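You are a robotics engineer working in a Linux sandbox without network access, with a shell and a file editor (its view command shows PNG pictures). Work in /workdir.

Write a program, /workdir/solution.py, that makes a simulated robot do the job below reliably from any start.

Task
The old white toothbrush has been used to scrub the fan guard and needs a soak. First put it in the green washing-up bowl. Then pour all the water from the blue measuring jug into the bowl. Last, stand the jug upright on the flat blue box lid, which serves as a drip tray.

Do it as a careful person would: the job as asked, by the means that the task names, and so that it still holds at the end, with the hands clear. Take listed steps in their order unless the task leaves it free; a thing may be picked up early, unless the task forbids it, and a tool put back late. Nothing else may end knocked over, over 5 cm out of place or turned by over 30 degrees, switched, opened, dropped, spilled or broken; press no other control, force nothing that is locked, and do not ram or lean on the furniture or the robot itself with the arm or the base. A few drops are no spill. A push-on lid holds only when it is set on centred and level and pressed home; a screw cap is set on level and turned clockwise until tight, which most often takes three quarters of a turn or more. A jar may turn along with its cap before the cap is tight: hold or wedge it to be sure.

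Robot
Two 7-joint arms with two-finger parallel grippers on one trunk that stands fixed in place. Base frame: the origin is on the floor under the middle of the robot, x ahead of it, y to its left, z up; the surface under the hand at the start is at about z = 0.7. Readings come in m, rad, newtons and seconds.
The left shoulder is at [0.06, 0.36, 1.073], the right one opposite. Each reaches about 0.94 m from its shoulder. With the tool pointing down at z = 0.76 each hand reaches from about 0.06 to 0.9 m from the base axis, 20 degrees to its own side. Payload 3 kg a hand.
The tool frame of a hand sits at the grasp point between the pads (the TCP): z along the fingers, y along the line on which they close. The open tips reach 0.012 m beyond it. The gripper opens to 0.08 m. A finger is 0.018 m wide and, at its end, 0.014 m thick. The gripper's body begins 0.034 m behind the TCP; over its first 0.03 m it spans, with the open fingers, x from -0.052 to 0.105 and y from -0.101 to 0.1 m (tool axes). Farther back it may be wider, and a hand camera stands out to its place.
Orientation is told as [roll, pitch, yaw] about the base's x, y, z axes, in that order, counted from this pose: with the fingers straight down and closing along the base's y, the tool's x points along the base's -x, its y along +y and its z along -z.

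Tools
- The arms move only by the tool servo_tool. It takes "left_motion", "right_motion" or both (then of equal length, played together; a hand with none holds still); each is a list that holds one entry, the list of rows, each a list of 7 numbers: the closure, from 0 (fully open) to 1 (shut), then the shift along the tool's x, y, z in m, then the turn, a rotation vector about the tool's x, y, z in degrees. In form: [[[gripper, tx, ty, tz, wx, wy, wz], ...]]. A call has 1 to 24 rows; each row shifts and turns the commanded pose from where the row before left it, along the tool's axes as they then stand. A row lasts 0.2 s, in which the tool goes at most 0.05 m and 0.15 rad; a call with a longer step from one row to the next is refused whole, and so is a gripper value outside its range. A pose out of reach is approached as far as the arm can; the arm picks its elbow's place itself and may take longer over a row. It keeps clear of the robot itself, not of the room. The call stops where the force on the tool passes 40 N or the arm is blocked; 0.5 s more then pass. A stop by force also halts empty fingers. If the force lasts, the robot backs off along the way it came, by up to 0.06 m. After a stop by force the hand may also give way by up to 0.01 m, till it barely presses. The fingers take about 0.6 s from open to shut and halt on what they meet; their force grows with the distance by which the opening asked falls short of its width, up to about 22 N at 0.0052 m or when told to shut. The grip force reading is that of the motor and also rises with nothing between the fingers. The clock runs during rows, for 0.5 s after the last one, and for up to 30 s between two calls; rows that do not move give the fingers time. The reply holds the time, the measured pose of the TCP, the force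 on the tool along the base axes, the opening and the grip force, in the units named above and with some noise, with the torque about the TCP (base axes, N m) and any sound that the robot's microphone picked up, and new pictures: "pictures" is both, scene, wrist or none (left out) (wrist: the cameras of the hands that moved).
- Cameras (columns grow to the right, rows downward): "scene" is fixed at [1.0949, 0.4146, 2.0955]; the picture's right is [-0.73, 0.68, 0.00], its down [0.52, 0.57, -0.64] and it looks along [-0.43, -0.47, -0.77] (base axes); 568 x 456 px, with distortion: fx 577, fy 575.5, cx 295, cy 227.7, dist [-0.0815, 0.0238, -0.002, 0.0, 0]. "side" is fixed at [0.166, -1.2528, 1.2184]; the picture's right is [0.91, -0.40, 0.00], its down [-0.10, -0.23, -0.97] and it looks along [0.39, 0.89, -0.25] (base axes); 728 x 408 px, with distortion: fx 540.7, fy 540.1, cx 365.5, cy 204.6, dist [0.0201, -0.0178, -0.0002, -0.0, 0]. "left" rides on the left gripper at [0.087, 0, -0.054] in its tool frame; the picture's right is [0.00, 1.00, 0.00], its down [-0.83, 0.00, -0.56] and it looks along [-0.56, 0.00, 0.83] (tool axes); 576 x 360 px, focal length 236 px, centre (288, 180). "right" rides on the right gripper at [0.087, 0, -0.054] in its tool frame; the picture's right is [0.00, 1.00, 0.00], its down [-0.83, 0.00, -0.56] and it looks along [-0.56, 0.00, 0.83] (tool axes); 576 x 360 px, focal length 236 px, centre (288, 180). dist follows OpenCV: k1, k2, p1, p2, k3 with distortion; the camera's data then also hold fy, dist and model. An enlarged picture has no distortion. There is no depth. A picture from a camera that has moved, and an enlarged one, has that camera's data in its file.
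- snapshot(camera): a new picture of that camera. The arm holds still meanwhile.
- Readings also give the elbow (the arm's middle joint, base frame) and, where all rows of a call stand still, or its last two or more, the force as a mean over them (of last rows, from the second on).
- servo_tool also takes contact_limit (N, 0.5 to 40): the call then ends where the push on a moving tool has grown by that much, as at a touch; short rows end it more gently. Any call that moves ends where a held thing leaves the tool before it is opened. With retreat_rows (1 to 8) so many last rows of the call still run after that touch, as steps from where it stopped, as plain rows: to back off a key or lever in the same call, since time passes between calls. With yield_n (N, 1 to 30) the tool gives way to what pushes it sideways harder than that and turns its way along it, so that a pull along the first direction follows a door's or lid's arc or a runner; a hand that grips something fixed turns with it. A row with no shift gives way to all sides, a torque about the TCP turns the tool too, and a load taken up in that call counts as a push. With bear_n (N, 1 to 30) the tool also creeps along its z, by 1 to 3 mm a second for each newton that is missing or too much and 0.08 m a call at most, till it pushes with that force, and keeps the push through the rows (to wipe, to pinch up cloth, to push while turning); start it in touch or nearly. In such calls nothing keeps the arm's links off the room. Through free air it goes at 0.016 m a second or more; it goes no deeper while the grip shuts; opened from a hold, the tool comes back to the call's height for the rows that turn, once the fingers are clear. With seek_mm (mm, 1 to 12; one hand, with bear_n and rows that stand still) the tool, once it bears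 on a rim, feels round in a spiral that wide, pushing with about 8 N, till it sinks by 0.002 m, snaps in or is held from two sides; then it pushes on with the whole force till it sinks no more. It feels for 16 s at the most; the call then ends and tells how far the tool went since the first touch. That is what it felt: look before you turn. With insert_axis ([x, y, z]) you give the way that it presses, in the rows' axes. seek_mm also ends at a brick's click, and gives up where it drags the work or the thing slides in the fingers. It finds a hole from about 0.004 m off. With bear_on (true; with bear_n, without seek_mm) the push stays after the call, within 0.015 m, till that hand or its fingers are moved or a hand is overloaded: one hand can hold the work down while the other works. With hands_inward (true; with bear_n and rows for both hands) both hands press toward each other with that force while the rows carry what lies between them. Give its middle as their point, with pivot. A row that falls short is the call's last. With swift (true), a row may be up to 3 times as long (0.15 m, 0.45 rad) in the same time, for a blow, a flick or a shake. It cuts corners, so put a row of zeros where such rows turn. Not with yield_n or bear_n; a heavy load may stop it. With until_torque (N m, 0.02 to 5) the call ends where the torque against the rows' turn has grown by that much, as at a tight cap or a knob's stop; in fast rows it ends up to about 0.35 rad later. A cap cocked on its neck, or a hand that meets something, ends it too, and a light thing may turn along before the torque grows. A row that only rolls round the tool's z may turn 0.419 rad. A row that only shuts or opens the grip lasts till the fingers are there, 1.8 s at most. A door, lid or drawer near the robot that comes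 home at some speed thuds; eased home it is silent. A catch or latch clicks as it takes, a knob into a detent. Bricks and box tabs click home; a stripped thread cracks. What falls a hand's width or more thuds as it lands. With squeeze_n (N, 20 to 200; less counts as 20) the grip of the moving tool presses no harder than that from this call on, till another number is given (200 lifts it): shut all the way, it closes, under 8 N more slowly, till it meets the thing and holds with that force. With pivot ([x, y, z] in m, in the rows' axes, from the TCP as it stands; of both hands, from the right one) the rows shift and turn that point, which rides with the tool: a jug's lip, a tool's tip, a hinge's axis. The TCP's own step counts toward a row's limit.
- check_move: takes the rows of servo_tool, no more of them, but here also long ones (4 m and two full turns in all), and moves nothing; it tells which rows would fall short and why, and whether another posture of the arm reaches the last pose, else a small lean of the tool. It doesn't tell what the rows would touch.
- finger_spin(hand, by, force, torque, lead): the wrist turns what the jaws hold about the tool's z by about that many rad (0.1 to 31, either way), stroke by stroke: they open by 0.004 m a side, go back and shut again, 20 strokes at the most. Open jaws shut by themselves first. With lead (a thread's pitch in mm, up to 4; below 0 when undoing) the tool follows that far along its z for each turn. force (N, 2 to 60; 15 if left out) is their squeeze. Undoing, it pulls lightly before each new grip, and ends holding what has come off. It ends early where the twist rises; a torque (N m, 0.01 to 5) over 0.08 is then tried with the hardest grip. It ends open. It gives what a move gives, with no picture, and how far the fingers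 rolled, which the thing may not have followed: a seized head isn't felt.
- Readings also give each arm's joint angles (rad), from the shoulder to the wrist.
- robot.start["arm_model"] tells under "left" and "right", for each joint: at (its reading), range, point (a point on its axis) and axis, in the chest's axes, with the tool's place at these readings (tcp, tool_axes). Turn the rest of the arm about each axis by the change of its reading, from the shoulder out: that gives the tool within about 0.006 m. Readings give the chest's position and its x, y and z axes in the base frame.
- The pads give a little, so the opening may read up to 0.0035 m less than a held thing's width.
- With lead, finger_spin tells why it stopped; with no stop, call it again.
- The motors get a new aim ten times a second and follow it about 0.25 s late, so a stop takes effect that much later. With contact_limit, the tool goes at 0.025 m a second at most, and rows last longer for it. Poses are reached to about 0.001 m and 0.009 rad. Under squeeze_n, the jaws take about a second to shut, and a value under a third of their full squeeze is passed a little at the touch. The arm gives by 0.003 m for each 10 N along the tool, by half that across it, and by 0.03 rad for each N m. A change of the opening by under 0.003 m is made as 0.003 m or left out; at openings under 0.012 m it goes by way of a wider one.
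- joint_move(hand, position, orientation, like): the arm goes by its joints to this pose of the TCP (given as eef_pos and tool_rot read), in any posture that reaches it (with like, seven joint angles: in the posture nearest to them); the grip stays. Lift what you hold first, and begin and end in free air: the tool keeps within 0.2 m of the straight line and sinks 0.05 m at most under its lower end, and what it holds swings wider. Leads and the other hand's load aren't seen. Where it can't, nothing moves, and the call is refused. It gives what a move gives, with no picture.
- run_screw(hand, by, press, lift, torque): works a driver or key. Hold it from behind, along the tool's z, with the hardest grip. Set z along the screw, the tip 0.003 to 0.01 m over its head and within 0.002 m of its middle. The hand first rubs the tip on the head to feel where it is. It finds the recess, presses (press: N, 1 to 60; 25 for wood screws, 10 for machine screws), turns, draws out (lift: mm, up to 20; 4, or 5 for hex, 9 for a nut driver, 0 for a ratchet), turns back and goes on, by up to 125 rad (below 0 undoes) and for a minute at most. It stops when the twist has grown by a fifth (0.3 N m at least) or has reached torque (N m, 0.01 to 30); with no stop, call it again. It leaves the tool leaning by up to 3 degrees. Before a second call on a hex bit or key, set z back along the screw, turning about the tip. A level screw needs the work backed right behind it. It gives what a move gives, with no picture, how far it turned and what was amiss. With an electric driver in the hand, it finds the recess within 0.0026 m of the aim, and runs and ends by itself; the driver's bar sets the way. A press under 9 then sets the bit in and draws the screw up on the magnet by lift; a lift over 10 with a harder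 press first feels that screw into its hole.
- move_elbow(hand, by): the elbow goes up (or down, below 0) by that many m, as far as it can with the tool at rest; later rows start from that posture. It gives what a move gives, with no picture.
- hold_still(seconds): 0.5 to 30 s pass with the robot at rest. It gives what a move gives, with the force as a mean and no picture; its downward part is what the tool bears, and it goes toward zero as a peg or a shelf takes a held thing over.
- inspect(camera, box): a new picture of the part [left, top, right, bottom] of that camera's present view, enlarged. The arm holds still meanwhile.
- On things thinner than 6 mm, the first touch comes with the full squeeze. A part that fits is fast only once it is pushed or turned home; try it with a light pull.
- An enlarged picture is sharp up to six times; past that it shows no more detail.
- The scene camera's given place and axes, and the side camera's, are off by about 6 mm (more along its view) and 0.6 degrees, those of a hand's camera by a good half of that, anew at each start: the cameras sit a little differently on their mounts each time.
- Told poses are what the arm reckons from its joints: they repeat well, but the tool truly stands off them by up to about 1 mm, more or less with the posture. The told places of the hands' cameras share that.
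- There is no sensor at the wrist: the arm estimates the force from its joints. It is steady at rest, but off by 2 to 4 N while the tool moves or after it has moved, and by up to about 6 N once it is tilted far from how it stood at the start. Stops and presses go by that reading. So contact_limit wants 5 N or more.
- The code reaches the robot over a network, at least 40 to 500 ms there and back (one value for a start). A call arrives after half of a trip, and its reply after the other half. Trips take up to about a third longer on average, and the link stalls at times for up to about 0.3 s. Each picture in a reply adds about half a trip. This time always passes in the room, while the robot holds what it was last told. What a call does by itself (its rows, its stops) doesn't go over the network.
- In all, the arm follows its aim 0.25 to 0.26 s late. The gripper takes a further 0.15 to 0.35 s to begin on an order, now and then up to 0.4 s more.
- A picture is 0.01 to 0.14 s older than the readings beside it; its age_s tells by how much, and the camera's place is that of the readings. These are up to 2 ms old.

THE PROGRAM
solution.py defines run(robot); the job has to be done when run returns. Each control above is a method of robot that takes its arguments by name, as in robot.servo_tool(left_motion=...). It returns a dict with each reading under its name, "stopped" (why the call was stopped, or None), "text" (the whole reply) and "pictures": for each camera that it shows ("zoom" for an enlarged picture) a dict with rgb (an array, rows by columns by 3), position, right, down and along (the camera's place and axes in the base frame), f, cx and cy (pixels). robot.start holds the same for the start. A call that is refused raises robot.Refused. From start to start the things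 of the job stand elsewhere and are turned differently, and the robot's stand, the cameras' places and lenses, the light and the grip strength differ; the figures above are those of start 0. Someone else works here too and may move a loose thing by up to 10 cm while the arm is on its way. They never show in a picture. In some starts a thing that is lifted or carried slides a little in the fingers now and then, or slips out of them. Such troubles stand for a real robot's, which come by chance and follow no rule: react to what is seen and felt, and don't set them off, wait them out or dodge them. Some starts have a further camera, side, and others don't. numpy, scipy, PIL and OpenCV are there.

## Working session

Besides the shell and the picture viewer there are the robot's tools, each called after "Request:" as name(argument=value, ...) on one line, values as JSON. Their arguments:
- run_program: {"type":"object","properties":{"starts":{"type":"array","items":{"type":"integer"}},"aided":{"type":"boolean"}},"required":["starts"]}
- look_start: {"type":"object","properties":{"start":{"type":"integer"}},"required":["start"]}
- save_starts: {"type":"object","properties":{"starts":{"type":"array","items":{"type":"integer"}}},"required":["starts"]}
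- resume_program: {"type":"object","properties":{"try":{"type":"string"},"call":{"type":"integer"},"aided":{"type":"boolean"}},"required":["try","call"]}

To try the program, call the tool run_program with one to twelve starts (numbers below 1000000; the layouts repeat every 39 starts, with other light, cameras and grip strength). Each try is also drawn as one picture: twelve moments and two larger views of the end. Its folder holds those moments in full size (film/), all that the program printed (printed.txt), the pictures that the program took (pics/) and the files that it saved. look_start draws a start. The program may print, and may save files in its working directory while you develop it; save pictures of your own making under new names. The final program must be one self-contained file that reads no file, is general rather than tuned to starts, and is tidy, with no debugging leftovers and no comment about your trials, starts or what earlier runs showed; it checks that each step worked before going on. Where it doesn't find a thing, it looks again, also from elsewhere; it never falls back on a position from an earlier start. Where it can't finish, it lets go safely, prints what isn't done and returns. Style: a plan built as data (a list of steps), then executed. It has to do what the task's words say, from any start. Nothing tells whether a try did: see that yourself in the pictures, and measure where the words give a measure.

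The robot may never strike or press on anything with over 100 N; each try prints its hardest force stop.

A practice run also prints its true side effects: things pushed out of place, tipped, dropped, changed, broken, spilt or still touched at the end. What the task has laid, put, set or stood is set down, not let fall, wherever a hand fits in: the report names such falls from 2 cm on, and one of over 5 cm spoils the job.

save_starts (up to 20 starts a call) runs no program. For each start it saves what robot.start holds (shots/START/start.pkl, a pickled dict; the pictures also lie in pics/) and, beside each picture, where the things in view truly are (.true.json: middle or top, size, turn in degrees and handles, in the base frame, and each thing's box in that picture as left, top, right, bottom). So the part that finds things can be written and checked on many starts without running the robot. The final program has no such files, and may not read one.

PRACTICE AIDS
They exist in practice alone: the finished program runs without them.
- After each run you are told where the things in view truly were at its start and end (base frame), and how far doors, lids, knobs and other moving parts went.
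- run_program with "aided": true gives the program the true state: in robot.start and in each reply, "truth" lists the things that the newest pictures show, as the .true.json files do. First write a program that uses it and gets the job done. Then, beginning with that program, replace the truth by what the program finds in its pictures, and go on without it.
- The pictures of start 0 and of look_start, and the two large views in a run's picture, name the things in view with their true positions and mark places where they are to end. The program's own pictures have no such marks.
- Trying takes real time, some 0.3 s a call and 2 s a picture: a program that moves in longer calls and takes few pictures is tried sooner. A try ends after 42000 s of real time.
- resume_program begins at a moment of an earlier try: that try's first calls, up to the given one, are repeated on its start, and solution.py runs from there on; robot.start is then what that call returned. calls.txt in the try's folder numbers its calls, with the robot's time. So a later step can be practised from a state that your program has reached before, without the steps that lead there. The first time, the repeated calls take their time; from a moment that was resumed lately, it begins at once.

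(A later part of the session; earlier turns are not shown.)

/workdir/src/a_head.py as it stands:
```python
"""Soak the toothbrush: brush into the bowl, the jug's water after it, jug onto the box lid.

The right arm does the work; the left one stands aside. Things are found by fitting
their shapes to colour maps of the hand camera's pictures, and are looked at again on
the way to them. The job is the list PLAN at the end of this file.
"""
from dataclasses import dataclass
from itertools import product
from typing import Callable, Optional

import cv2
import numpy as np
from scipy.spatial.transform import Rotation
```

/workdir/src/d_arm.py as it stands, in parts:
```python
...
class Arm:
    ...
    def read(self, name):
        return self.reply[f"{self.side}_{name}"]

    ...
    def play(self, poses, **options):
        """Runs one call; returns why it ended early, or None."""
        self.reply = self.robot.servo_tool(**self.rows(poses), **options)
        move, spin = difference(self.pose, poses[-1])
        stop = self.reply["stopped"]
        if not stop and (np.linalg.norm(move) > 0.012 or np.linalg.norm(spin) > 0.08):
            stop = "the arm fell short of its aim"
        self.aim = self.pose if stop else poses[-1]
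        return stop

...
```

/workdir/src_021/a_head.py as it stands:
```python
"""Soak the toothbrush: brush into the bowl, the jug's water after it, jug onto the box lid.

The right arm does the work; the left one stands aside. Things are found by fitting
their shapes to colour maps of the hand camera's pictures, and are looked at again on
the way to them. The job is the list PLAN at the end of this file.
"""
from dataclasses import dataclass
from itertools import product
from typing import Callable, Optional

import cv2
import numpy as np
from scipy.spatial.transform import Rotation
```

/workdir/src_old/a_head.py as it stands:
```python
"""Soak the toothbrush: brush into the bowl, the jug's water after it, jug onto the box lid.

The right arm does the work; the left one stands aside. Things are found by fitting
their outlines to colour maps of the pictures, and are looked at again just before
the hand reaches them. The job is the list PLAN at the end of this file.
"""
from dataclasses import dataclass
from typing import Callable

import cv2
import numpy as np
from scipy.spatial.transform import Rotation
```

```bash
cd /workdir && cat src/e_job.py
```

```text
# ---------------------------------------------------------------- finding and reaching the things

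BENCH_VIEWS = [hand_down(0.42, -0.32, 1.22), hand_down(0.5, -0.45, 1.15, 90), hand_down(0.5, -0.1, 1.2),
               hand_down(0.5, -0.2, 1.15, -80)]
TABLE_VIEWS = [hand_down(0.66, -0.45, 1.2), hand_down(0.66, -0.52, 1.12, 90), hand_down(0.62, -0.25, 1.2),
               *BENCH_VIEWS]


def around(pose, radius):
    return lambda points: np.linalg.norm(points[:, :2] - pose[:2, 3], axis=1) < radius


class Job:
    """The robot, and what it has seen and done so far."""

    def __init__(self, robot):
        self.robot = robot
        self.arm, self.spare_arm = Arm(robot, "right"), Arm(robot, "left")
        self.cast = None
        self.places = {}                            # the latest pose of each thing, by name
        self.blocked = []                           # grasps that the hand did not get down to
        self.taken_at = None                        # the tool's pose when it took what it holds
        self.jug_hold = None                        # the tool's pose in the frame of the jug that it holds
        self.full_weight = None

    def holds_jug(self):
        return self.jug_hold is not None and self.arm.holds()

    def pace(self):
        return GENTLY if self.holds_jug() else {}

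    def look(self):
        picture = self.robot.snapshot(camera=self.arm.side)["pictures"][self.arm.side]
        if self.cast is None:
            self.cast = colour_cast(picture)
        hidden = [apply(self.arm.pose, finger_corners(self.arm.read("opening"), side)) for side in (1, -1)]
        if self.holds_jug():
            hidden += [apply(self.arm.pose @ np.linalg.inv(self.jug_hold), hull) for hull in JUG_HULLS]
        return View(picture, self.cast, hidden)

    def behind_table_edge(self, points):
        return apply(np.linalg.inv(self.places["lap table"]), points)[..., 0] + TABLE_DEPTH / 2

    def on_bench(self, points):
        return (np.abs(points[:, :2] - [0.6, -0.2]) < [0.45, 0.7]).all(1) & (self.behind_table_edge(points) < 0.06)

    def on_table_front(self, points):
        return around(self.places["lap table"], 0.4)(points) & (np.abs(self.behind_table_edge(points) - 0.08) < 0.11)

    def sight(self, view, name, last=None):
        """The best sighting of a thing in a view: near its last place if that is given, else wherever it may be."""
        if name in PATCHES:
            return view.find_patch(PATCHES[name], last)
        if last is not None:
            areas = [(last[2, 3], around(last, 0.2))]
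        elif name == "brush":
            areas = [(BENCH_Z, self.on_bench), (TABLE_Z, self.on_table_front)]
        else:
            areas = [(BENCH_Z, self.on_bench)]
        return surest(view.find_outline(outline, z, area) for outline in OUTLINES[name] for z, area in areas)

    def search(self, name):
        """Looks from one viewpoint after another until sure where the thing is."""
        best = Sighting(0.0)
        for viewpoint in TABLE_VIEWS if name in ("brush", "lap table") else BENCH_VIEWS:
            if viewpoint is not self.arm.aim:
                self.arm.follow(self.arm.route(viewpoint), **self.pace())
            best = surest([best, self.sight(self.look(), name)])
            if best.certainty > SURE:
                break
        if best.certainty < SEEN:
            raise Trouble(f"the {name} is not to be seen")
        self.places[name] = best.pose

    def still_there(self, name):
        """Tells whether a thing is about where it was, and notes where it is now, searching for it if need be."""
        last = self.places[name]
        sighting = self.sight(self.look(), name, last)
        if sighting.certainty < SEEN:
            self.arm.rise()
            self.search(name)
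            return False
        self.places[name] = sighting.pose
        move, spin = difference(last, sighting.pose)
        if np.linalg.norm(move) < 0.025 and np.degrees(np.linalg.norm(spin)) < 12:
            return True
        self.arm.rise()
        return False

    def home_in(self, name, choose, closer=None):
        """Comes over the tool pose that `choose` picks at a thing, and returns that pose.

        It looks from the travelling height, then from `closer` over the pose if that is
        given, and begins anew if the thing is not where it was.
        """
        for _ in range(3):
            offset = np.linalg.inv(self.places[name]) @ choose(self)
            self.arm.go(self.arm.route(raised(self.places[name] @ offset)), **self.pace())
            in_place = self.still_there(name)
            if in_place and closer:
                self.arm.go([above(self.places[name] @ offset, closer)], **GUARDED)
                in_place = self.still_there(name)
            if in_place:
                return self.places[name] @ offset
        raise Trouble(f"the {name} is not where it seemed to be")

    def obstacles(self, name):
        """Points on the other known things that stand higher than this one's foot."""
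        others = [other for other in OBSTACLES if other in self.places and other != name]
        points = np.vstack([apply(self.places[other], OBSTACLES[other]) for other in others])
        return points[points[:, 2] > self.places[name][2, 3] + 0.01]

    def times_blocked(self, grasp, within):
        return sum(np.degrees(np.linalg.norm(difference(grasp, other)[1])) < within for other in self.blocked)

    def take(self, least, most):
        """Shuts the fingers on something of that width and lifts it."""
        opening, self.taken_at = self.arm.opening, self.arm.aim
        self.arm.open_to(0)
        if not least < self.arm.read("opening") < most:
            self.arm.open_to(opening)
            raise Trouble("the fingers did not close on what they should")
        stop = self.arm.rise(step=0.008)
        if stop:
            raise Trouble(stop)


# ---------------------------------------------------------------- the steps

PARKED = hand_down(0.35, 0.55, 1.2)
RELEASE_OPENING = 0.036
# Where the brush may be held: how far from its middle towards its tail, and the hand turned round or not.
BRUSH_HOLDS = [(0.028, 0), (0.0, 0), (0.055, 0), (0.0, 180), (-0.02, 180)]
JUG_PINCH_RADIUS, JUG_WALL_SLOPE = 0.056, 3.7
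MOST_SLIDE = 0.045                                  # how far the jug can sink in the fingers and still be held
POUR_HEADING, POUR_TILT = 70, 110


def let_go(job):
    """Puts what the hand still holds back where it was taken, and draws the hand away."""
    if job.arm.holds():
        job.arm.go(job.arm.route(raised(job.taken_at)), **job.pace())
        job.arm.touch_down(job.taken_at, slack=MOST_SLIDE)
        job.arm.open_to(RELEASE_OPENING)
    job.arm.rise()


def holds_load(job):
    job.arm.wait(0.5)
    return job.arm.holds()


def park_spare_arm(job):
    job.spare_arm.go([PARKED])


def spare_arm_is_aside(job):
    return np.linalg.norm(job.spare_arm.pose[:3, 3] - PARKED[:3, 3]) < 0.05


def survey(job):
    for name in PATCHES:
        job.search(name)


def all_is_found(job):
    return all(name in job.places for name in PATCHES)


def choose_brush_grasp(job):
    """The plainest grasp across the brush's handle that has room and is in reach; sets the opening for it."""
    brush, obstacles, options = job.places["brush"], job.obstacles("brush"), []
    skews, pitches, leans = (0, 20, -20, 40, -40, 55, -55), (0, 11, -11, 22, -22), (0, 4, 8, 11)
    for (along, flip), skew, pitch, lean in product(BRUSH_HOLDS, skews, pitches, leans):
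        opening = 0.034 + abs(skew) * 0.0007
        yaw = heading(-brush[:3, 0]) + flip + skew
        grasp = shift(*apply(brush, along * X)) @ turn(Y, -lean) @ turn(Z, yaw) @ turn(Y, pitch) @ FINGERS_DOWN
        grasp[2, 3] += brush[2, 3] - min(apply(grasp, finger_corners(opening, side))[:, 2].min() for side in (1, -1))
        # The closing fingers swing the brush into line with the tool's x, so it needs room there.
        middle = along if flip else -along
        brush_box = (middle - BRUSH_LENGTH / 2, middle + BRUSH_LENGTH / 2, 0.008, 0.012)
        room = clearance(grasp, opening, obstacles, brush_box)
        cost = (abs(along - 0.028) * 40 + abs(skew) / 15 + abs(pitch) / 8 + lean / 20 + abs(tool_yaw(grasp) - 90) / 180
                + 200 * max(0.02 - room, 0) + 5 * job.times_blocked(grasp, within=17))
        if room > 0.005 and WRIST_YAWS[0] < tool_yaw(grasp) < WRIST_YAWS[1]:
            options.append((cost, opening, grasp))
    for _, opening, grasp in sorted(options, key=lambda option: option[0])[:20]:
        if job.arm.reaches([*job.arm.route(raised(grasp)), shift(x=0.01) @ grasp]):
            job.arm.opening = opening
            return grasp
    raise Trouble("the hand can't get at the brush")


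def pick_up_brush(job):
    let_go(job)
    job.search("brush")
    if job.places["brush"][2, 3] < TABLE_Z:         # down on the bench, the jug may be in the hand's way
        job.search("jug")
    grasp = job.home_in("brush", choose_brush_grasp)
    job.blocked.append(grasp)
    job.arm.touch_down(grasp, slack=0.008)
    job.blocked.pop()
    job.take(0.004, 0.025)


def over_bowl(job, z):
    bowl = job.places["bowl"]
    return hand_down(*bowl[:2, 3], z, wrap(heading(bowl[:3, 0]), 55, 180))


def choose_brush_place(job):
    """The hand on the bowl's floor, with the brush along the bowl and as central as the hand's camera allows."""
    middle = apply(np.linalg.inv(job.taken_at), job.places["brush"][:3, 3])[0]
    return over_bowl(job, BOWL_FLOOR_Z + 0.012) @ shift(x=min(-middle, 0.01))


def lay_brush_in_bowl(job):
    job.arm.touch_down(job.home_in("bowl", choose_brush_place), slack=0.02)
    job.arm.open_to(RELEASE_OPENING)


def brush_is_in_bowl(job):
    job.arm.follow(job.arm.route(over_bowl(job, BOWL_RIM_Z + 0.09)), step=0.025)
    view, floor = job.look(), around(job.places["bowl"], 0.14)
    return any(view.find_outline(outline, BOWL_FLOOR_Z, floor).certainty >= SEEN for outline in OUTLINES["brush"])


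def choose_jug_grasp(job):
    """The pinch of the jug's wall beside its handle that has most room and is easiest on the arm."""
    job.arm.opening = 0.04
    obstacles, options = job.obstacles("jug"), []
    for from_handle, twist, depth in product((30, -30, 45, -45), (90, -90), (0.03, 0.025)):
        grasp = job.places["jug"] @ turn(Z, from_handle) @ hand_down(JUG_PINCH_RADIUS, 0, JUG_HEIGHT - depth, twist)
        room = clearance(grasp, job.arm.opening, obstacles)
        cramped = max(0.29 - np.linalg.norm(grasp[:2, 3] - SHOULDER), 0)
        cost = (abs(from_handle) - 1000 * depth + abs(tool_yaw(grasp) - 45) / 50 + 400 * max(0.03 - room, 0)
                + 100 * (room < 0.0035) + 1000 * cramped + 50 * job.times_blocked(grasp, within=6))
        if WRIST_YAWS[0] < tool_yaw(grasp) < WRIST_YAWS[1]:
            options.append((cost, grasp))
    return min(options, key=lambda option: option[0])[1]


def pick_up_jug(job):
    let_go(job)
    job.search("jug")
    grasp = job.home_in("jug", choose_jug_grasp, closer=0.11)
    job.blocked.append(grasp)
    job.arm.go([above(grasp, 0.06), grasp], **GUARDED)
    job.blocked.pop()
    # The pads draw the sloping wall upright, so the jug hangs at that slant.
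    hold = np.linalg.inv(job.places["jug"]) @ grasp
    tangent = np.cross(Z, hold[:3, 3]) / JUG_PINCH_RADIUS
    job.jug_hold = shift(*hold[:3, 3]) @ turn(tangent, JUG_WALL_SLOPE) @ shift(*-hold[:3, 3]) @ hold
    job.take(0.001, 0.009)


def pouring_pose(job, tilt=0):
    """The tool's pose with the jug tipped by that much: its lip low over the bowl's middle, its foot over the rim."""
    tipped = turn(Z, POUR_HEADING + 180) @ turn(Y, -tilt)
    foot_under_lip = max(-apply(tipped, -JUG_FOOT_RADIUS * X - JUG_LIP)[2], 0)
    ahead = np.interp(tilt, [0, 45], [0.07, 0]) * direction(POUR_HEADING)
    lip = job.places["bowl"][:3, 3] + ahead + (BOWL_RIM_Z + 0.035 + foot_under_lip) * Z
    # The jug tips in a plane between its lip and the pinch, so that its weight doesn't twist it in the fingers.
    return shift(*lip) @ tipped @ shift(*-JUG_LIP) @ turn(Z, -0.55 * heading(job.jug_hold[:3, 3])) @ job.jug_hold


def make_room_to_swing(job):
    """Raises the jug clear of the bowl and draws it back from the lap table."""
    job.arm.rise(step=GENTLY["step"])
    lacking = job.behind_table_edge((job.arm.aim @ np.linalg.inv(job.jug_hold))[:3, 3]) + 0.22
    if lacking > 0:
        job.arm.go([shift(x=-lacking) @ job.arm.aim], **GENTLY)


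def pour(job):
    """Tips the jug slowly past level, waits until its weight has stopped falling, and rights it."""
    arm = job.arm
    make_room_to_swing(job)
    job.home_in("bowl", pouring_pose)
    path = [pouring_pose(job, tilt) for tilt in range(0, POUR_TILT + 1, 5)]
    arm.go(path[:1], **GENTLY)
    if job.full_weight is None:
        job.full_weight = arm.weigh()
    try:
        arm.go(path, spin=2.5)
        weights = [arm.wait(1.5), arm.wait(1.5)]
        while weights[-2] - weights[-1] > 0.1:
            weights.append(arm.wait(1.5))
    finally:
        reached = np.argmin([np.linalg.norm(difference(arm.aim, pose)[1]) for pose in path])
        arm.follow(path[reached::-1], spin=6)


def jug_is_lighter(job):
    return job.holds_jug() and job.full_weight - job.arm.weigh() > 1.0


def choose_jug_place(job):
    yaw = np.clip(tool_yaw(job.arm.aim), -20, 100) - tool_yaw(job.jug_hold)
    return placed(*job.places["lid"][:2, 3], LID_Z, yaw) @ job.jug_hold


def stand_jug_on_lid(job):
    make_room_to_swing(job)
    job.arm.touch_down(job.home_in("lid", choose_jug_place), slack=MOST_SLIDE)
    job.arm.open_to(RELEASE_OPENING)
    job.arm.rise()


def jug_is_on_lid(job):
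    view = job.look()
    lid = job.sight(view, "lid", job.places["lid"]).pose
    foot = view.find_outline(JUG_FOOT, LID_Z, around(lid, 0.2))
    return foot.certainty >= SEEN and (np.abs(apply(np.linalg.inv(lid), foot.pose[:3, 3])[:2]) < [0.14, 0.09]).all()


# ---------------------------------------------------------------- the plan

@dataclass
class Step:
    name: str
    action: Callable
    check: Callable
    pick_up: Optional["Step"] = None                # the step to do again if the hand has lost its load


PICK_UP_BRUSH = Step("pick up the toothbrush", pick_up_brush, holds_load)
PICK_UP_JUG = Step("pick up the jug", pick_up_jug, holds_load)
PLAN = [
    Step("move the left arm aside", park_spare_arm, spare_arm_is_aside),
    Step("find the bowl, the lid and the lap table", survey, all_is_found),
    PICK_UP_BRUSH,
    Step("lay the toothbrush in the bowl", lay_brush_in_bowl, brush_is_in_bowl, PICK_UP_BRUSH),
    PICK_UP_JUG,
    Step("pour the water into the bowl", pour, jug_is_lighter, PICK_UP_JUG),
    Step("stand the jug on the lid", stand_jug_on_lid, jug_is_on_lid, PICK_UP_JUG),
]
MAX_SETBACKS = 5                                    # for each step


def has_fallen_into_place(job, todo):
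    """Tells whether the next step is a pick-up whose load is already where the step after it would put it."""
    return len(todo) > 1 and todo[1].pick_up is todo[0] and not job.arm.holds() and todo[1].check(job)


def run(robot):
    job, todo, setbacks = Job(robot), list(PLAN), []
    while todo and setbacks.count(todo[0].name) < MAX_SETBACKS:
        step = todo[0]
        try:
            step.action(job)
            if not step.check(job):
                raise Trouble("the check afterwards failed")
            todo.pop(0)
        except (Trouble, robot.Refused) as trouble:
            print(f"Setback while trying to {step.name}: {trouble}")
            setbacks.append(step.name)
            job.arm.rise()
            if step.pick_up and not job.arm.holds():
                todo.insert(0, step.pick_up)
            elif setbacks.count(step.name) == MAX_SETBACKS and has_fallen_into_place(job, todo):
                print(f"Could not {step.name} again to set it down, but it lies where it belongs and is left there.")
                del todo[:2]
    if not todo:
        print("Done: the toothbrush soaks in the bowl and the jug stands on the lid.")
        return
    try:
        let_go(job)
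    except (Trouble, robot.Refused) as trouble:
        print(f"Could not put the load down, so the hand keeps hold of it: {trouble}")
    print("Not done: " + "; ".join(step.name for step in todo) + ".")
```

```bash
cd /workdir && cat src/b_geom.py src/c_vision.py
```

```text
# ---------------------------------------------------------------- geometry
# A pose is a 4 x 4 matrix in the base frame. Angles are in degrees, lengths in metres.

X, Y, Z = np.eye(3)
FINGERS_DOWN = np.diag([-1.0, 1.0, -1.0, 1.0])


def shift(x=0.0, y=0.0, z=0.0):
    pose = np.eye(4)
    pose[:3, 3] = x, y, z
    return pose


def turn(axis, degrees):
    pose = np.eye(4)
    pose[:3, :3] = Rotation.from_rotvec(np.radians(degrees) * np.asarray(axis)).as_matrix()
    return pose


def placed(x, y, z, yaw):
    return shift(x, y, z) @ turn(Z, yaw)


def hand_down(x, y, z, yaw=0.0):
    return placed(x, y, z, yaw) @ FINGERS_DOWN


def apply(pose, points):
    return np.asarray(points, float) @ pose[:3, :3].T + pose[:3, 3]


def heading(vector):
    return float(np.degrees(np.arctan2(vector[1], vector[0])))


def direction(degrees):
    return turn(Z, degrees)[:3, 0]


def wrap(degrees, middle=0.0, period=360.0):
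    return (degrees - middle + period / 2) % period + middle - period / 2


def difference(a, b):
    """The shift (base axes) and the rotation vector (a's axes, rad) from pose a to pose b."""
    return b[:3, 3] - a[:3, 3], Rotation.from_matrix(a[:3, :3].T @ b[:3, :3]).as_rotvec()


def between(a, b, share):
    move, spin = difference(a, b)
    pose = shift(*(a[:3, 3] + share * move))
    pose[:3, :3] = a[:3, :3] @ Rotation.from_rotvec(share * spin).as_matrix()
    return pose


def circle(radius, z, count=32):
    angles = (np.arange(count) + 0.5) * 2 * np.pi / count
    return np.c_[radius * np.cos(angles), radius * np.sin(angles), np.full(count, z)]


def rounded_box(length, width, corner, z, count=64):
    points = circle(corner, z)
    points[:, :2] += np.where(points[:, :2] >= 0, 1, -1) * [length / 2 - corner, width / 2 - corner]
    points = np.vstack([points, points[:1]])
    marks = np.r_[0, np.cumsum(np.linalg.norm(np.diff(points, axis=0), axis=1))]
    return np.transpose([np.interp(np.arange(count) * marks[-1] / count, marks, values) for values in points.T])


# ---------------------------------------------------------------- the things

BENCH_Z = 0.70
TABLE_Z, TABLE_DEPTH = BENCH_Z + 0.25, 0.39         # the pink lap table that stands on the bench
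LID_Z = BENCH_Z + 0.02
BOWL_FLOOR_Z, BOWL_RIM_Z = BENCH_Z + 0.004, BENCH_Z + 0.15
JUG_HEIGHT, JUG_RADIUS, JUG_FOOT_RADIUS = 0.145, 0.059, 0.05
JUG_LIP = np.array([-0.072, 0.0, JUG_HEIGHT])       # the jug's x points to its handle
BRUSH_LENGTH, BRUSH_RADIUS = 0.19, 0.0055           # the brush's x points to its tail


@dataclass
class Patch:
    """A large thing of one colour, known by the shape of its top."""
    colour: str
    border: np.ndarray
    needed: float                                   # the least match that counts as seen


@dataclass
class Edge:
    """Points on the border of a coloured part, with the way out of it at each."""
    colour: str
    points: np.ndarray
    normals: np.ndarray
    depth: float = 1.0                              # how far the part goes on inward


@dataclass
class Outline:
    """A small thing, known by its edges. Its fit begins with a tolerance of `coarse` and ends at `fine`."""
    edges: list
    anchor: tuple                                   # a point of it that has the first edge's colour
    coarse: float
    fine: float
    needed: float
    full_contrast: float = 1.0
    leniency: float = 1.0                           # the less, the more a gap in an edge counts against it


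def loop_edge(colour, points):
    tangents = np.roll(points, -1, 0) - np.roll(points, 1, 0)
    return Edge(colour, points, np.cross(tangents / np.linalg.norm(tangents, axis=1, keepdims=True), Z))


def bar_edge(colour, spine, half_width):
    normals = np.repeat([Y, -Y], len(spine), 0)
    return Edge(colour, np.vstack([spine, spine]) + half_width * normals, normals, half_width / 2)


def jug_rim():
    points = circle(JUG_RADIUS, JUG_HEIGHT, 48)
    off_lip = np.abs(np.arctan2(points[:, 1], -points[:, 0]))
    points[:, :2] /= np.cos(np.maximum(np.arccos(JUG_RADIUS / -JUG_LIP[0]) - off_lip, 0))[:, None]
    return points


def brush_outline(roll):
    """The brush on its back (roll 0) or on either side (90, -90)."""
    lying = shift(z=BRUSH_RADIUS) @ turn(X, roll)

    def bar(colour, start, end, z, half_width, climb=0.0):
        return bar_edge(colour, apply(lying, np.linspace([start, 0, z], [end, 0, z + climb], 8)), half_width)

    def ends(colour, start, end, z):
        return Edge(colour, apply(lying, [[start, 0, z], [end, 0, z]]), np.array([2 * X, -2 * X]))

    edges = [bar("white", 0.04, 0.075, 0, 0.0055), bar("dark", -0.07, -0.086, 0.018, 0.0055)]
    if roll:
        edges += [bar("white", 0.025, -0.01, -0.001, 0.004), bar("white", -0.02, -0.034, 0.002, 0.003, 0.007),
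                  bar("white", -0.04, -0.085, 0.011, 0.002), ends("dark", -0.065, -0.092, 0.018)]
    else:
        edges += [bar("orange", 0.018, -0.003, 0.003, 0.005), bar("white", -0.038, -0.058, 0.011, 0.003),
                  ends("orange", 0.028, -0.02, 0.005)]
    return Outline(edges, (0.055, 0, BRUSH_RADIUS), coarse=0.005, fine=0.003, needed=0.8 if roll else 0.65,
                   full_contrast=0.6, leniency=0.3)


def bowl_wall(inset, z, count=128):
    return rounded_box(0.36 - inset, 0.32 - inset, 0.085 - inset / 3, z, count)


PATCHES = {"bowl": Patch("green", bowl_wall(0, BOWL_RIM_Z - 0.005, 64), needed=0.6),
           "lid": Patch("blue", rounded_box(0.40, 0.29, 0.045, LID_Z - 0.008), needed=0.6),
           "lap table": Patch("pink", rounded_box(TABLE_DEPTH, 0.59, 0.03, TABLE_Z), needed=0.12)}
JUG_HANDLE = bar_edge("pale blue", np.linspace([0.068, 0, 0.133], [0.09, 0, 0.131], 6), 0.011)
JUG = Outline([loop_edge("pale blue", jug_rim()), JUG_HANDLE], (0, 0, JUG_HEIGHT),
              coarse=0.015, fine=0.002, needed=0.35)
JUG_FOOT = Outline([loop_edge("pale blue", circle(0.048, 0.003))], (0, 0, 0), coarse=0.012, fine=0.004, needed=0.33)
OUTLINES = {"jug": [JUG], "brush": [brush_outline(roll) for roll in (0, 90, -90)]}
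# Points that the hand keeps clear of, in each thing's own frame.
OBSTACLES = {"bowl": np.vstack([bowl_wall(0, BOWL_RIM_Z), bowl_wall(0.04, BOWL_RIM_Z),
                                bowl_wall(0.07, BENCH_Z + 0.075), bowl_wall(0.09, BENCH_Z + 0.02)]),
             "lid": rounded_box(0.40, 0.29, 0.045, LID_Z, 128),
             "lap table": rounded_box(TABLE_DEPTH + 0.02, 0.63, 0.03, TABLE_Z, 192),
             "jug": np.vstack([jug_rim(), JUG_HANDLE.points, circle(JUG_FOOT_RADIUS, 0.02)])}
# Hulls round the jug's body and handle, which block the camera's view while the hand holds it.
JUG_HULLS = [np.vstack([circle(JUG_RADIUS, -0.015), jug_rim() * [1.08, 1.08, 1.03]]),
             np.array(list(product((0.05, 0.102), (-0.016, 0.016), (0.02, 0.14))))]


# ---------------------------------------------------------------- seeing

SEEN, SURE = 1.0, 1.3                               # certainties: enough to act on, and enough to end a search


def ramp(values, low, high):
    return np.clip((values - low) / (high - low), 0, 1)


def log_colours(picture):
    return np.log(cv2.GaussianBlur(picture["rgb"].astype(np.float32), (0, 0), 0.7) + 6)


def colour_cast(picture):
    """The tint of the grey and beige surfaces that fill most of a view of the bench."""
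    logs = log_colours(picture).reshape(-1, 3)
    level = logs.mean(1)
    tints = (logs - level[:, None])[level > np.median(level) - 0.5]
    cast = np.median(tints, 0)
    for _ in range(3):
        cast = np.median(tints[np.abs(tints - cast).max(1) < 0.08], 0)
    return cast


@dataclass
class Sighting:
    certainty: float                                # the match over the match needed
    pose: Optional[np.ndarray] = None


def surest(sightings):
    return max(sightings, key=lambda sighting: sighting.certainty)


def area_sums(values, stencil):
    return cv2.filter2D(values.astype(np.float32), -1, stencil, borderType=cv2.BORDER_CONSTANT)


class View:
    """A hand camera's picture as maps of how much each pixel has of each colour."""

    def __init__(self, picture, cast, hidden):
        self.position = np.array(picture["position"], float)
        lens = np.array([[picture["f"], 0, picture["cx"]], [0, picture["f"], picture["cy"]], [0, 0, 1]])
        self.projection = lens @ np.array([picture["right"], picture["down"], picture["along"]])
        logs = log_colours(picture) - cast
        red, green, blue = logs.transpose(2, 0, 1)
        maps = {"green": ramp(green - red, 0.18, 0.32) * ramp(blue - green, 0.15, 0.05),
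                "blue": ramp(blue - green, 0.22, 0.34) * ramp(blue - red, 0.25, 0.4),
                "pink": ramp(red - green, 0.4, 0.7) * ramp(blue - green, 0.15, 0.3),
                "orange": ramp(red - green, 0.15, 0.35) * ramp(green - blue, 0.25, 0.6),
                "white": 2 * logs.min(2) - ramp(logs.max(2) - logs.min(2), 0.25, 0.6)}
        maps["dark"] = -2 * logs.max(2) - maps["green"]
        solid = cv2.dilate(np.maximum(maps["green"], maps["blue"]), np.ones((3, 3)))
        maps["pale blue"] = ramp(blue - red, 0.02, 0.26) * ramp(blue - green, -0.03, 0.05) * (1 - solid)
        blind = np.zeros(red.shape, np.uint8)
        for points in hidden:
            cv2.fillConvexPoly(blind, cv2.convexHull(self.pixels(points).astype(np.int32)), 1)
        self.maps = {name: np.where(blind, np.nan, values).astype(np.float32) for name, values in maps.items()}

    def pixels(self, points):
        image = (points - self.position) @ self.projection.T
        return (image[..., :2] / np.maximum(image[..., 2:], 1e-4)).astype(np.float32)

    def sample(self, colour, points):
        """The colour's values at a grid of points; NaN where they are out of view."""
        return cv2.remap(self.maps[colour], self.pixels(points), None, cv2.INTER_LINEAR, borderValue=np.nan)

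    def find_patch(self, patch, last=None):
        """The place where the patch covers most of its colour; of like places, the nearest to the last one."""
        cell, half = 0.005, 70
        x, y = np.meshgrid(np.arange(0, 1.35, cell), np.arange(-1.0, 0.6, cell))
        colour = self.sample(patch.colour, np.dstack([x, y, np.full_like(x, patch.border[0, 2])]))
        votes = np.nan_to_num(colour - patch.needed / 2)
        last_yaw, distance = 0, 0
        if last is not None:
            last_yaw, distance = heading(last[:3, 0]), np.hypot(x - last[0, 3], y - last[1, 3])
        tried = []
        for swing in range(-90, 90, 2):
            stencil = np.zeros((2 * half + 1, 2 * half + 1), np.float32)
            corners = apply(turn(Z, last_yaw + swing), patch.border)[:, :2] / cell + half
            cv2.fillConvexPoly(stencil, np.round(corners).astype(np.int32), 1)
            scores = area_sums(votes, stencil) - 400 * distance - abs(swing) * (last is not None)
            tried.append((scores.max(), scores.argmax(), last_yaw + swing, stencil))
        _, index, yaw, stencil = max(tried, key=lambda entry: entry[0])
        coloured = area_sums(np.nan_to_num(colour), stencil).flat[index]
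        in_view = max(area_sums(np.isfinite(colour), stencil).flat[index], 0.15 * stencil.sum())
        return Sighting(coloured / in_view / patch.needed, placed(x.flat[index], y.flat[index], 0, yaw))

    def spots(self, colour, z):
        """Where the pixels that stand out in this colour lie on the level z."""
        values = self.maps[colour]
        if colour == "white":
            values = values - cv2.blur(np.nan_to_num(values, nan=np.nanmean(values)), (41, 41))
        rows, columns = np.nonzero(values > 0.5)
        rays = np.c_[columns, rows, np.ones(len(rows))] @ np.linalg.inv(self.projection).T
        rays = rays[rays[:, 2] < -0.3]
        return self.position + rays * ((z - self.position[2]) / rays[:, 2:])

    def match(self, outline, z, places, tolerance):
        """For each place (x, y, yaw in rad) on the level z: the contrast along the outline, from 0 to 1."""
        place_x, place_y, yaw = places.T[..., None]
        cos, sin = np.cos(yaw), np.sin(yaw)
        scores = []
        for edge in outline.edges:
            x, y, up = np.vstack([edge.points - min(tolerance, edge.depth) * edge.normals,
                                  edge.points + tolerance * edge.normals]).T
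            points = np.dstack(np.broadcast_arrays(place_x + cos * x - sin * y, place_y + sin * x + cos * y, z + up))
            inside, outside = np.split(self.sample(edge.colour, points), 2, 1)
            contrast = np.nan_to_num(ramp(inside - outside, 0, outline.full_contrast))
            scores.append((contrast ** outline.leniency).mean(1) ** (1 / outline.leniency))
        return np.exp(np.log(np.add(scores, 0.03)).mean(0)) - 0.03

    def find_outline(self, outline, z, area):
        """The outline's best place on the level z, climbing from many random ones within the area."""
        spots = self.spots(outline.edges[0].colour, z + outline.anchor[2])
        spots = spots[area(spots)]
        if not len(spots):
            return Sighting(0.0)
        chance = np.random.default_rng(0)
        yaws = chance.uniform(-np.pi, np.pi, int(300 / outline.coarse))
        to_anchor = outline.anchor[0] * np.c_[np.cos(yaws), np.sin(yaws)]
        seeds = np.c_[chance.choice(spots[:, :2], len(yaws)) - to_anchor, yaws]
        scores = np.concatenate([self.match(outline, z, part, outline.coarse) for part in np.array_split(seeds, 6)])
        places = seeds[np.argsort(-scores)[:48]]
        for tolerance in np.r_[np.geomspace(outline.coarse, outline.fine, 10), [outline.fine] * 4]:
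            steps = chance.standard_t(2, (len(places), 20, 3)) * 0.35 * tolerance * [1, 1, 15]
            steps[:, 0] = 0
            tried = places[:, None] + steps
            scores = self.match(outline, z, tried.reshape(-1, 3), tolerance).reshape(len(places), -1)
            places = tried[np.arange(len(places)), scores.argmax(1)]
        x, y, yaw = best = places[scores.max(1).argmax()]
        match = self.match(outline, z, best[None], 1.5 * outline.fine)[0]
        return Sighting(match / outline.needed, placed(x, y, z, np.degrees(yaw)))
```

```bash
cd /workdir && ls; ls -d */ | head -30; d=$(ls -d */035_start124* 2>/dev/null); echo $d; cat $d/printed.txt | head -60; cat $d/calls.txt | head -50
```

```text
dev
pics
runs
shots
solution.py
src
src_021
src_old
start0
dev/
pics/
runs/
shots/
src/
src_021/
src_old/
start0/
runs/035_start124
Setback while trying to lay the toothbrush in the bowl: the arm fell short of its aim
Done: the toothbrush soaks in the bowl and the jug stands on the lid.
  t-0 take(y94,l4) o11.5 t+3 take(y-73,l0,p30) o2.9 w7.1 w2.0 t-1
1 4.8 s servo_tool
2 7.3 s servo_tool
3 7.5 s snapshot
4 9.5 s servo_tool
5 9.6 s snapshot
6 13.0 s servo_tool
7 13.2 s snapshot
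8 15.2 s servo_tool
9 16.7 s servo_tool
10 16.9 s snapshot
11 21.0 s check_move
12 21.1 s check_move
13 25.4 s servo_tool
14 25.5 s snapshot
15 31.7 s servo_tool
16 34.0 s servo_tool
17 35.8 s servo_tool
18 39.2 s servo_tool
19 40.4 s hold_still
20 43.9 s servo_tool
21 45.4 s servo_tool
22 46.8 s servo_tool
23 47.0 s snapshot
24 61.1 s servo_tool
25 63.7 s servo_tool
26 65.2 s servo_tool
27 68.3 s servo_tool
28 68.5 s snapshot
29 71.5 s servo_tool
30 75.4 s servo_tool
31 75.6 s snapshot
32 79.4 s servo_tool
33 79.6 s snapshot
34 86.0 s servo_tool
35 86.4 s snapshot
36 91.8 s servo_tool
37 93.5 s servo_tool
38 97.9 s servo_tool
39 102.4 s servo_tool
40 103.6 s hold_still
41 105.1 s servo_tool
42 109.8 s servo_tool
43 114.5 s servo_tool
44 119.3 s servo_tool
45 119.5 s snapshot
46 122.2 s servo_tool
47 124.7 s servo_tool
48 126.3 s hold_still
49 130.7 s servo_tool
50 134.9 s servo_tool
```

```bash
cd /workdir && ls runs/035_start124 runs/035_start124/*/ | head -70; cat dev/build.sh; ls dev; cat src/*dev* 2>/dev/null | head -80
```

```text
runs/035_start124:
calls.txt
film
film.png
k00_survey_right.pkl
k01_survey_right.pkl
k02_survey_right.pkl
k03_pickupbrush_right.pkl
k04_pickupbrush_right.pkl
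k05_laybrushinbowl_right.pkl
k06_brushisinbowl_right.pkl
k07_pickupjug_right.pkl
k08_pickupjug_right.pkl
k09_pickupjug_right.pkl
k10_pour_right.pkl
k11_standjugonlid_right.pkl
k12_jugisonlid_right.pkl
pics
printed.txt
solution.py

runs/035_start124/film/:
00_0s.png
01_13s.png
02_32s.png
03_45s.png
04_68s.png
05_86s.png
06_104s.png
07_119s.png
08_135s.png
09_151s.png
10_168s.png
11_186s.png

runs/035_start124/pics/:
000_left.json
000_left.png
000_right.json
000_right.png
000_scene.json
000_scene.png
000_side.json
000_side.png
004_right.json
004_right.png
006_right.json
006_right.png
009_right.json
009_right.png
012_right.json
012_right.png
017_right.json
017_right.png
029_right.json
029_right.png
036_right.json
036_right.png
040_right.json
040_right.png
042_right.json
042_right.png
045_right.json
045_right.png
060_right.json
060_right.png
082_right.json
082_right.png
088_right.json
088_right.png
#!/bin/bash
# build.sh [dev]: the final program, or the same with a logging wrapper
cd /workdir; cat src/a_head.py src/b_geom.py src/c_vision.py src/d_arm.py src/e_job.py > solution.py
[ "$1" = dev ] && cat dev/spy.py dev/wrap.py >> solution.py
python -c "import ast;ast.parse(open('solution.py').read())"; wc -l solution.py
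base.py
brush_choice.py
brush_fp.py
brush_fp2.py
brush_stage.py
build.sh
choice.py
data.py
e1.py
e10.py
e11.py
e12.py
e2.py
e3.py
e4.py
e5.py
e6.py
e7.py
e8.py
e9.py
final_v1.py
kin.py
km.py
last.sh
lay.py
m1.png
m2.png
mont.py
ov.py
ov2.py
pinch.py
spy.py
summ.py
t.py
t0.png
t14.png
t2.png
t24.png
t5.png
t7.png
t_k00_jug_sidez.png
t_k02_jug_scenez.png
t_k07_jug_rightz.png
t_k09_jug_rightz.png
vb.py
vh.py
vo.py
vp.py
vp2.py
vr.py
vt.py
wrap.py
```

```bash
cd /workdir && cp solution.py dev/final_v2.py && cat > solution.py <<'EOF'
def run(robot):
    s = robot.start
    for k in s:
        if k.startswith('right') or k in ('stopped','text'):
            print(k, s[k])
EOF
echo ok
```

```text
ok
```

Request:
resume_program(try="035_start124", call=20)

```text
start 124: the program ran to its end; ended at 44 s after 0 calls; force stops 0; side effects: toothbrush is still touched; picture: runs/036_start124/film.png
truly, at the start (base frame, m): old toothbrush middle [0.848, -0.491, 0.963], turned -85.0 degrees; washing up bowl middle [0.52, -0.68, 0.775], turned -90.0 degrees; measuring jug middle [0.404, -0.395, 0.772], turned -12.0 degrees; box lid middle [0.473, 0.074, 0.712], turned 79.0 degrees
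truly, at the end (base frame, m): old toothbrush middle [0.519, -0.663, 1.046], turned -89.0 degrees; washing up bowl middle [0.52, -0.68, 0.775], turned -90.0 degrees; measuring jug middle [0.404, -0.395, 0.772], turned -12.0 degrees; box lid middle [0.473, 0.074, 0.712], turned 79.0 degrees
truly, parts that move: motor shaft turns from 0 (shut) to 360 (open) degrees: 0 at the start, 0 to 0 on the way, 0 at the end; right leg of the lap table turns from 0 (shut) to 97 (open) degrees: -0 at the start, -0 to -0 on the way, -0 at the end
stopped None
text time: 43.9
left_eef_pos: [0.3494, 0.549, 1.2006]
left_tool_rot: [-0.002, -0.002, 0.0]
left_ft_force: [-1.0, 1.1, -2.1]
left_moment: [-0.26, -0.27, 0.05]
left_opening: 0.0799
left_grip_force: 0.1
left_joint angles: [0.244, -0.845, -0.559, 2.344, -0.407, 1.562, -0.147]
left_elbow: [-0.1141, 0.448, 1.3349]
right_eef_pos: [0.5191, -0.6912, 1.0471]
right_tool_rot: [-0.006, 0.0, 1.576]
right_ft_force: [1.1, -0.8, -2.4]
right_moment: [-0.16, 0.04, 0.14]
right_opening: 0.0115
right_grip_force: 39.8
right_joint angles: [-0.585, 0.075, -0.042, 2.04, 0.007, 1.021, -2.206]
right_elbow: [0.146, -0.4209, 1.3818]
right joints allow a turn about the tool's z of: [4.189, -1.396]
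chest position: [-0.0001, -0.0001, 1.0731]
chest axes: [[1.0, -0.0001, -0.0001], [0.0001, 1.0, 0.0], [0.0001, 0.0, 1.0]]
right_eef_pos [0.5191, -0.6912, 1.0471]
right_tool_rot [-0.006, 0.0, 1.576]
right_ft_force [1.1, -0.8, -2.4]
right_moment [-0.16, 0.04, 0.14]
right_opening 0.0115
right_grip_force 39.8
right_joint angles [-0.585, 0.075, -0.042, 2.04, 0.007, 1.021, -2.206]
right_elbow [0.146, -0.4209, 1.3818]
right joints allow a turn about the tool's z of [4.189, -1.396]
```

Request:
resume_program(try="035_start124", call=18)

```text
start 124: the program ran to its end; ended at 39 s after 0 calls; force stops 0; side effects: toothbrush is still touched; picture: runs/037_start124/film.png
truly, at the start (base frame, m): old toothbrush middle [0.848, -0.491, 0.963], turned -85.0 degrees; washing up bowl middle [0.52, -0.68, 0.775], turned -90.0 degrees; measuring jug middle [0.404, -0.395, 0.772], turned -12.0 degrees; box lid middle [0.473, 0.074, 0.712], turned 79.0 degrees
truly, at the end (base frame, m): old toothbrush middle [0.842, -0.491, 1.048], turned -86.0 degrees; washing up bowl middle [0.52, -0.68, 0.775], turned -90.0 degrees; measuring jug middle [0.404, -0.395, 0.772], turned -12.0 degrees; box lid middle [0.473, 0.074, 0.712], turned 79.0 degrees; motor shaft middle [1.002, -0.452, 1.02], turned to 0.0 degrees (shut 0.0, open 360.0); folding lap table middle [1.0, -0.3, 0.932], turned -86.0 degrees; large white rear guard middle [1.056, -0.271, 1.048], turned -67.0 degrees; right leg of the lap table middle [1.018, -0.546, 0.766], turned to -0.0 degrees (shut 0.0, open 97.0); wall fan middle [1.199, -0.377, 1.02], turned -2.0 degrees; green pull ring middle [1.024, -0.174, 0.954], turned -58.0 degrees; black phone middle [0.912, -0.74, 0.704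], turned -110.0 degrees
truly, parts that move: motor shaft turns from 0 (shut) to 360 (open) degrees: 0 at the start, 0 to 0 on the way, 0 at the end; right leg of the lap table turns from 0 (shut) to 97 (open) degrees: -0 at the start, -0 to -0 on the way, -0 at the end
stopped None
text time: 39.2
left_eef_pos: [0.3492, 0.5491, 1.2007]
left_tool_rot: [-0.002, -0.002, 0.0]
left_ft_force: [-0.8, 1.7, 0.5]
left_moment: [-0.23, -0.16, -0.13]
left_opening: 0.0799
left_grip_force: 0.1
left_joint angles: [0.244, -0.846, -0.559, 2.344, -0.407, 1.562, -0.145]
left_elbow: [-0.1141, 0.448, 1.3349]
right_eef_pos: [0.8433, -0.5193, 1.0483]
right_tool_rot: [-0.07, 0.005, 1.634]
right_ft_force: [-1.9, -0.7, -2.4]
right_moment: [-0.15, -0.09, 0.18]
right_opening: 0.0115
right_grip_force: 39.8
right_joint angles: [-0.237, 1.066, 0.117, 0.473, -0.093, 1.536, -1.817]
right_elbow: [0.37, -0.4249, 1.1538]
right hand out of reach, approached as far as the arm can: row 14 (row 14: the arm is stretched; short by 0.006 m and 0.0 rad)
right joints allow a turn about the tool's z of: [4.014, -1.745]
chest position: [-0.0002, -0.0001, 1.0731]
chest axes: [[1.0, 0.0, 0.0], [0.0, 1.0, 0.0], [0.0, 0.0, 1.0]]
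right_eef_pos [0.8433, -0.5193, 1.0483]
right_tool_rot [-0.07, 0.005, 1.634]
right_ft_force [-1.9, -0.7, -2.4]
right_moment [-0.15, -0.09, 0.18]
right_opening 0.0115
right_grip_force 39.8
right_joint angles [-0.237, 1.066, 0.117, 0.473, -0.093, 1.536, -1.817]
right_elbow [0.37, -0.4249, 1.1538]
right hand out of reach, approached as far as the arm can row 14 (row 14: the arm is stretched; short by 0.006 m and 0.0 rad)
right joints allow a turn about the tool's z of [4.014, -1.745]
```

Request:
resume_program(try="035_start124", call=13)

```text
start 124: the program ran to its end; ended at 25 s after 0 calls; force stops 0; side effects: none; picture: runs/038_start124/film.png
truly, at the start (base frame, m): old toothbrush middle [0.848, -0.491, 0.963], turned -85.0 degrees; washing up bowl middle [0.52, -0.68, 0.775], turned -90.0 degrees; measuring jug middle [0.404, -0.395, 0.772], turned -12.0 degrees; box lid middle [0.473, 0.074, 0.712], turned 79.0 degrees
truly, at the end (base frame, m): old toothbrush middle [0.848, -0.491, 0.963], turned -85.0 degrees; washing up bowl middle [0.52, -0.68, 0.775], turned -90.0 degrees; measuring jug middle [0.404, -0.395, 0.772], turned -12.0 degrees; box lid middle [0.473, 0.074, 0.712], turned 79.0 degrees; motor shaft middle [1.003, -0.452, 1.02], turned to 0.0 degrees (shut 0.0, open 360.0); folding lap table middle [1.0, -0.3, 0.932], turned -86.0 degrees; large white rear guard middle [1.056, -0.27, 1.048], turned -67.0 degrees; right leg of the lap table middle [1.018, -0.546, 0.766], turned to -0.0 degrees (shut 0.0, open 97.0); wall fan middle [1.199, -0.377, 1.02], turned -2.0 degrees; green pull ring middle [1.024, -0.174, 0.954], turned -58.0 degrees; black phone middle [0.912, -0.74, 0.704], turned -110.0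 degrees
truly, parts that move: motor shaft turns from 0 (shut) to 360 (open) degrees: 0 at the start, 0 to 0 on the way, 0 at the end; right leg of the lap table turns from 0 (shut) to 97 (open) degrees: -0 at the start, -0 to -0 on the way, -0 at the end
stopped None
text time: 25.4
left_eef_pos: [0.3494, 0.549, 1.2006]
left_tool_rot: [-0.002, -0.002, 0.0]
left_ft_force: [-0.8, -0.3, -0.9]
left_moment: [0.03, -0.12, -0.15]
left_opening: 0.0799
left_grip_force: 0.1
left_joint angles: [0.244, -0.846, -0.559, 2.344, -0.407, 1.562, -0.145]
left_elbow: [-0.1141, 0.448, 1.3349]
right_eef_pos: [0.8401, -0.5207, 1.06]
right_tool_rot: [-0.072, 0.007, 1.662]
right_ft_force: [-1.0, -0.4, -1.8]
right_moment: [-0.1, -0.08, 0.1]
right_opening: 0.0338
right_grip_force: 0.1
right_joint angles: [-0.276, 1.04, 0.229, 0.497, -0.185, 1.543, -1.827]
right_elbow: [0.367, -0.4269, 1.1628]
right joints allow a turn about the tool's z of: [0.349, 0.0]
chest position: [-0.0001, -0.0001, 1.0731]
chest axes: [[1.0, 0.0, -0.0001], [0.0, 1.0, 0.0], [0.0001, 0.0, 1.0]]
right_eef_pos [0.8401, -0.5207, 1.06]
right_tool_rot [-0.072, 0.007, 1.662]
right_ft_force [-1.0, -0.4, -1.8]
right_moment [-0.1, -0.08, 0.1]
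right_opening 0.0338
right_grip_force 0.1
right_joint angles [-0.276, 1.04, 0.229, 0.497, -0.185, 1.543, -1.827]
right_elbow [0.367, -0.4269, 1.1628]
right joints allow a turn about the tool's z of [0.349, 0.0]
```

```bash
cd /workdir && python - <<'EOF'
p='src/d_arm.py'
s=open(p).read()
old="""        self.aim = self.pose if stop else poses[-1]
"""
new="""        self.aim = self.pose if stop or "out of reach" in self.reply["text"] else poses[-1]
"""
assert old in s
open(p,'w').write(s.replace(old,new))
EOF
dev/build.sh; awk 'length>120' solution.py | wc -l; cp solution.py dev/final_v2.py
```

```text
835 solution.py
0
```

Request:
resume_program(try="028_start143", call=22)

```text
start 143: the program ran to its end; ended at 367 s after 94 calls; force stops 0; side effects: none; picture: runs/039_start143/film.png
truly, at the start (base frame, m): old toothbrush middle [0.848, -0.442, 0.963], turned -85.0 degrees; washing up bowl middle [0.596, -0.595, 0.775], turned -2.0 degrees; measuring jug middle [0.417, -0.243, 0.772], turned -173.0 degrees; box lid middle [0.519, 0.064, 0.712], turned 85.0 degrees
truly, at the end (base frame, m): old toothbrush middle [0.872, -0.571, 0.71], turned -77.0 degrees; washing up bowl middle [0.596, -0.595, 0.775], turned -2.0 degrees; measuring jug middle [0.417, -0.243, 0.772], turned -173.0 degrees; box lid middle [0.519, 0.064, 0.712], turned 85.0 degrees
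truly, parts that move: motor shaft turns from 0 (shut) to 360 (open) degrees: 0 at the start, 0 to 0 on the way, 0 at the end; right leg of the lap table turns from 0 (shut) to 97 (open) degrees: -0 at the start, -0 to -0 on the way, -0 at the end; fourth rim clip of the large front guard turns from 0 (shut) to 70 (open) degrees: 70 at the start, 70 to 70 on the way, 70 at the end
Setback while trying to pick up the toothbrush: the hand can't get at the brush
Setback while trying to pick up the toothbrush: the hand can't get at the brush
Setback while trying to pick up the toothbrush: the brush is not to be seen
Setback while trying to pick up the toothbrush: the brush is not to be seen
Setback while trying to pick up the toothbrush: the brush is not to be seen
Not done: pick up the toothbrush; lay the toothbrush in the bowl; pick up the jug; pour the water into the bowl; stand the jug on the lid.
```

```bash
cd /workdir && head -40 runs/028_start143/calls.txt; cat runs/028_start143/printed.txt; head -20 runs/039_start143/calls.txt
```

```text
1 4.9 s servo_tool
2 7.4 s servo_tool
3 7.7 s snapshot
4 10.0 s servo_tool
5 10.3 s snapshot
6 14.0 s servo_tool
7 14.3 s snapshot
8 16.6 s servo_tool
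9 18.3 s servo_tool
10 18.6 s snapshot
11 23.5 s check_move
12 23.9 s check_move
13 28.1 s servo_tool
14 28.4 s snapshot
15 35.0 s servo_tool
16 37.4 s servo_tool
17 39.0 s servo_tool
18 41.0 s servo_tool
19 45.0 s servo_tool
20 46.4 s hold_still
21 48.4 s servo_tool
22 50.0 s servo_tool
23 50.3 s snapshot
24 54.0 s servo_tool
25 57.5 s servo_tool
26 57.9 s snapshot
27 65.9 s servo_tool
28 66.2 s snapshot
29 74.7 s servo_tool
30 75.0 s snapshot
31 81.5 s servo_tool
32 81.8 s snapshot
33 89.3 s servo_tool
34 89.7 s snapshot
35 97.9 s servo_tool
36 98.2 s snapshot
37 106.3 s servo_tool
38 106.6 s snapshot
39 114.7 s servo_tool
40 115.0 s snapshot
Setback while trying to lay the toothbrush in the bowl: stopped in row 6 (right hand): the held thing left the tool; the commanded pose is now the measured one
Setback while trying to pick up the toothbrush: the hand can't get at the brush
Setback while trying to pick up the toothbrush: the hand can't get at the brush
Setback while trying to pick up the toothbrush: the hand can't get at the brush
Setback while trying to pick up the toothbrush: the hand can't get at the brush
Setback while trying to pick up the toothbrush: the hand can't get at the brush
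Not done: pick up the toothbrush; lay the toothbrush in the bowl; pick up the jug; pour the water into the bowl; stand the jug on the lid.
1 4.9 s servo_tool
2 7.4 s servo_tool
3 7.7 s snapshot
4 10.0 s servo_tool
5 10.3 s snapshot
6 14.0 s servo_tool
7 14.3 s snapshot
8 16.6 s servo_tool
9 18.3 s servo_tool
10 18.6 s snapshot
11 23.5 s check_move
12 23.9 s check_move
13 28.1 s servo_tool
14 28.4 s snapshot
15 35.0 s servo_tool
16 37.4 s servo_tool
17 39.0 s servo_tool
18 41.0 s servo_tool
19 45.0 s servo_tool
20 46.4 s hold_still
```

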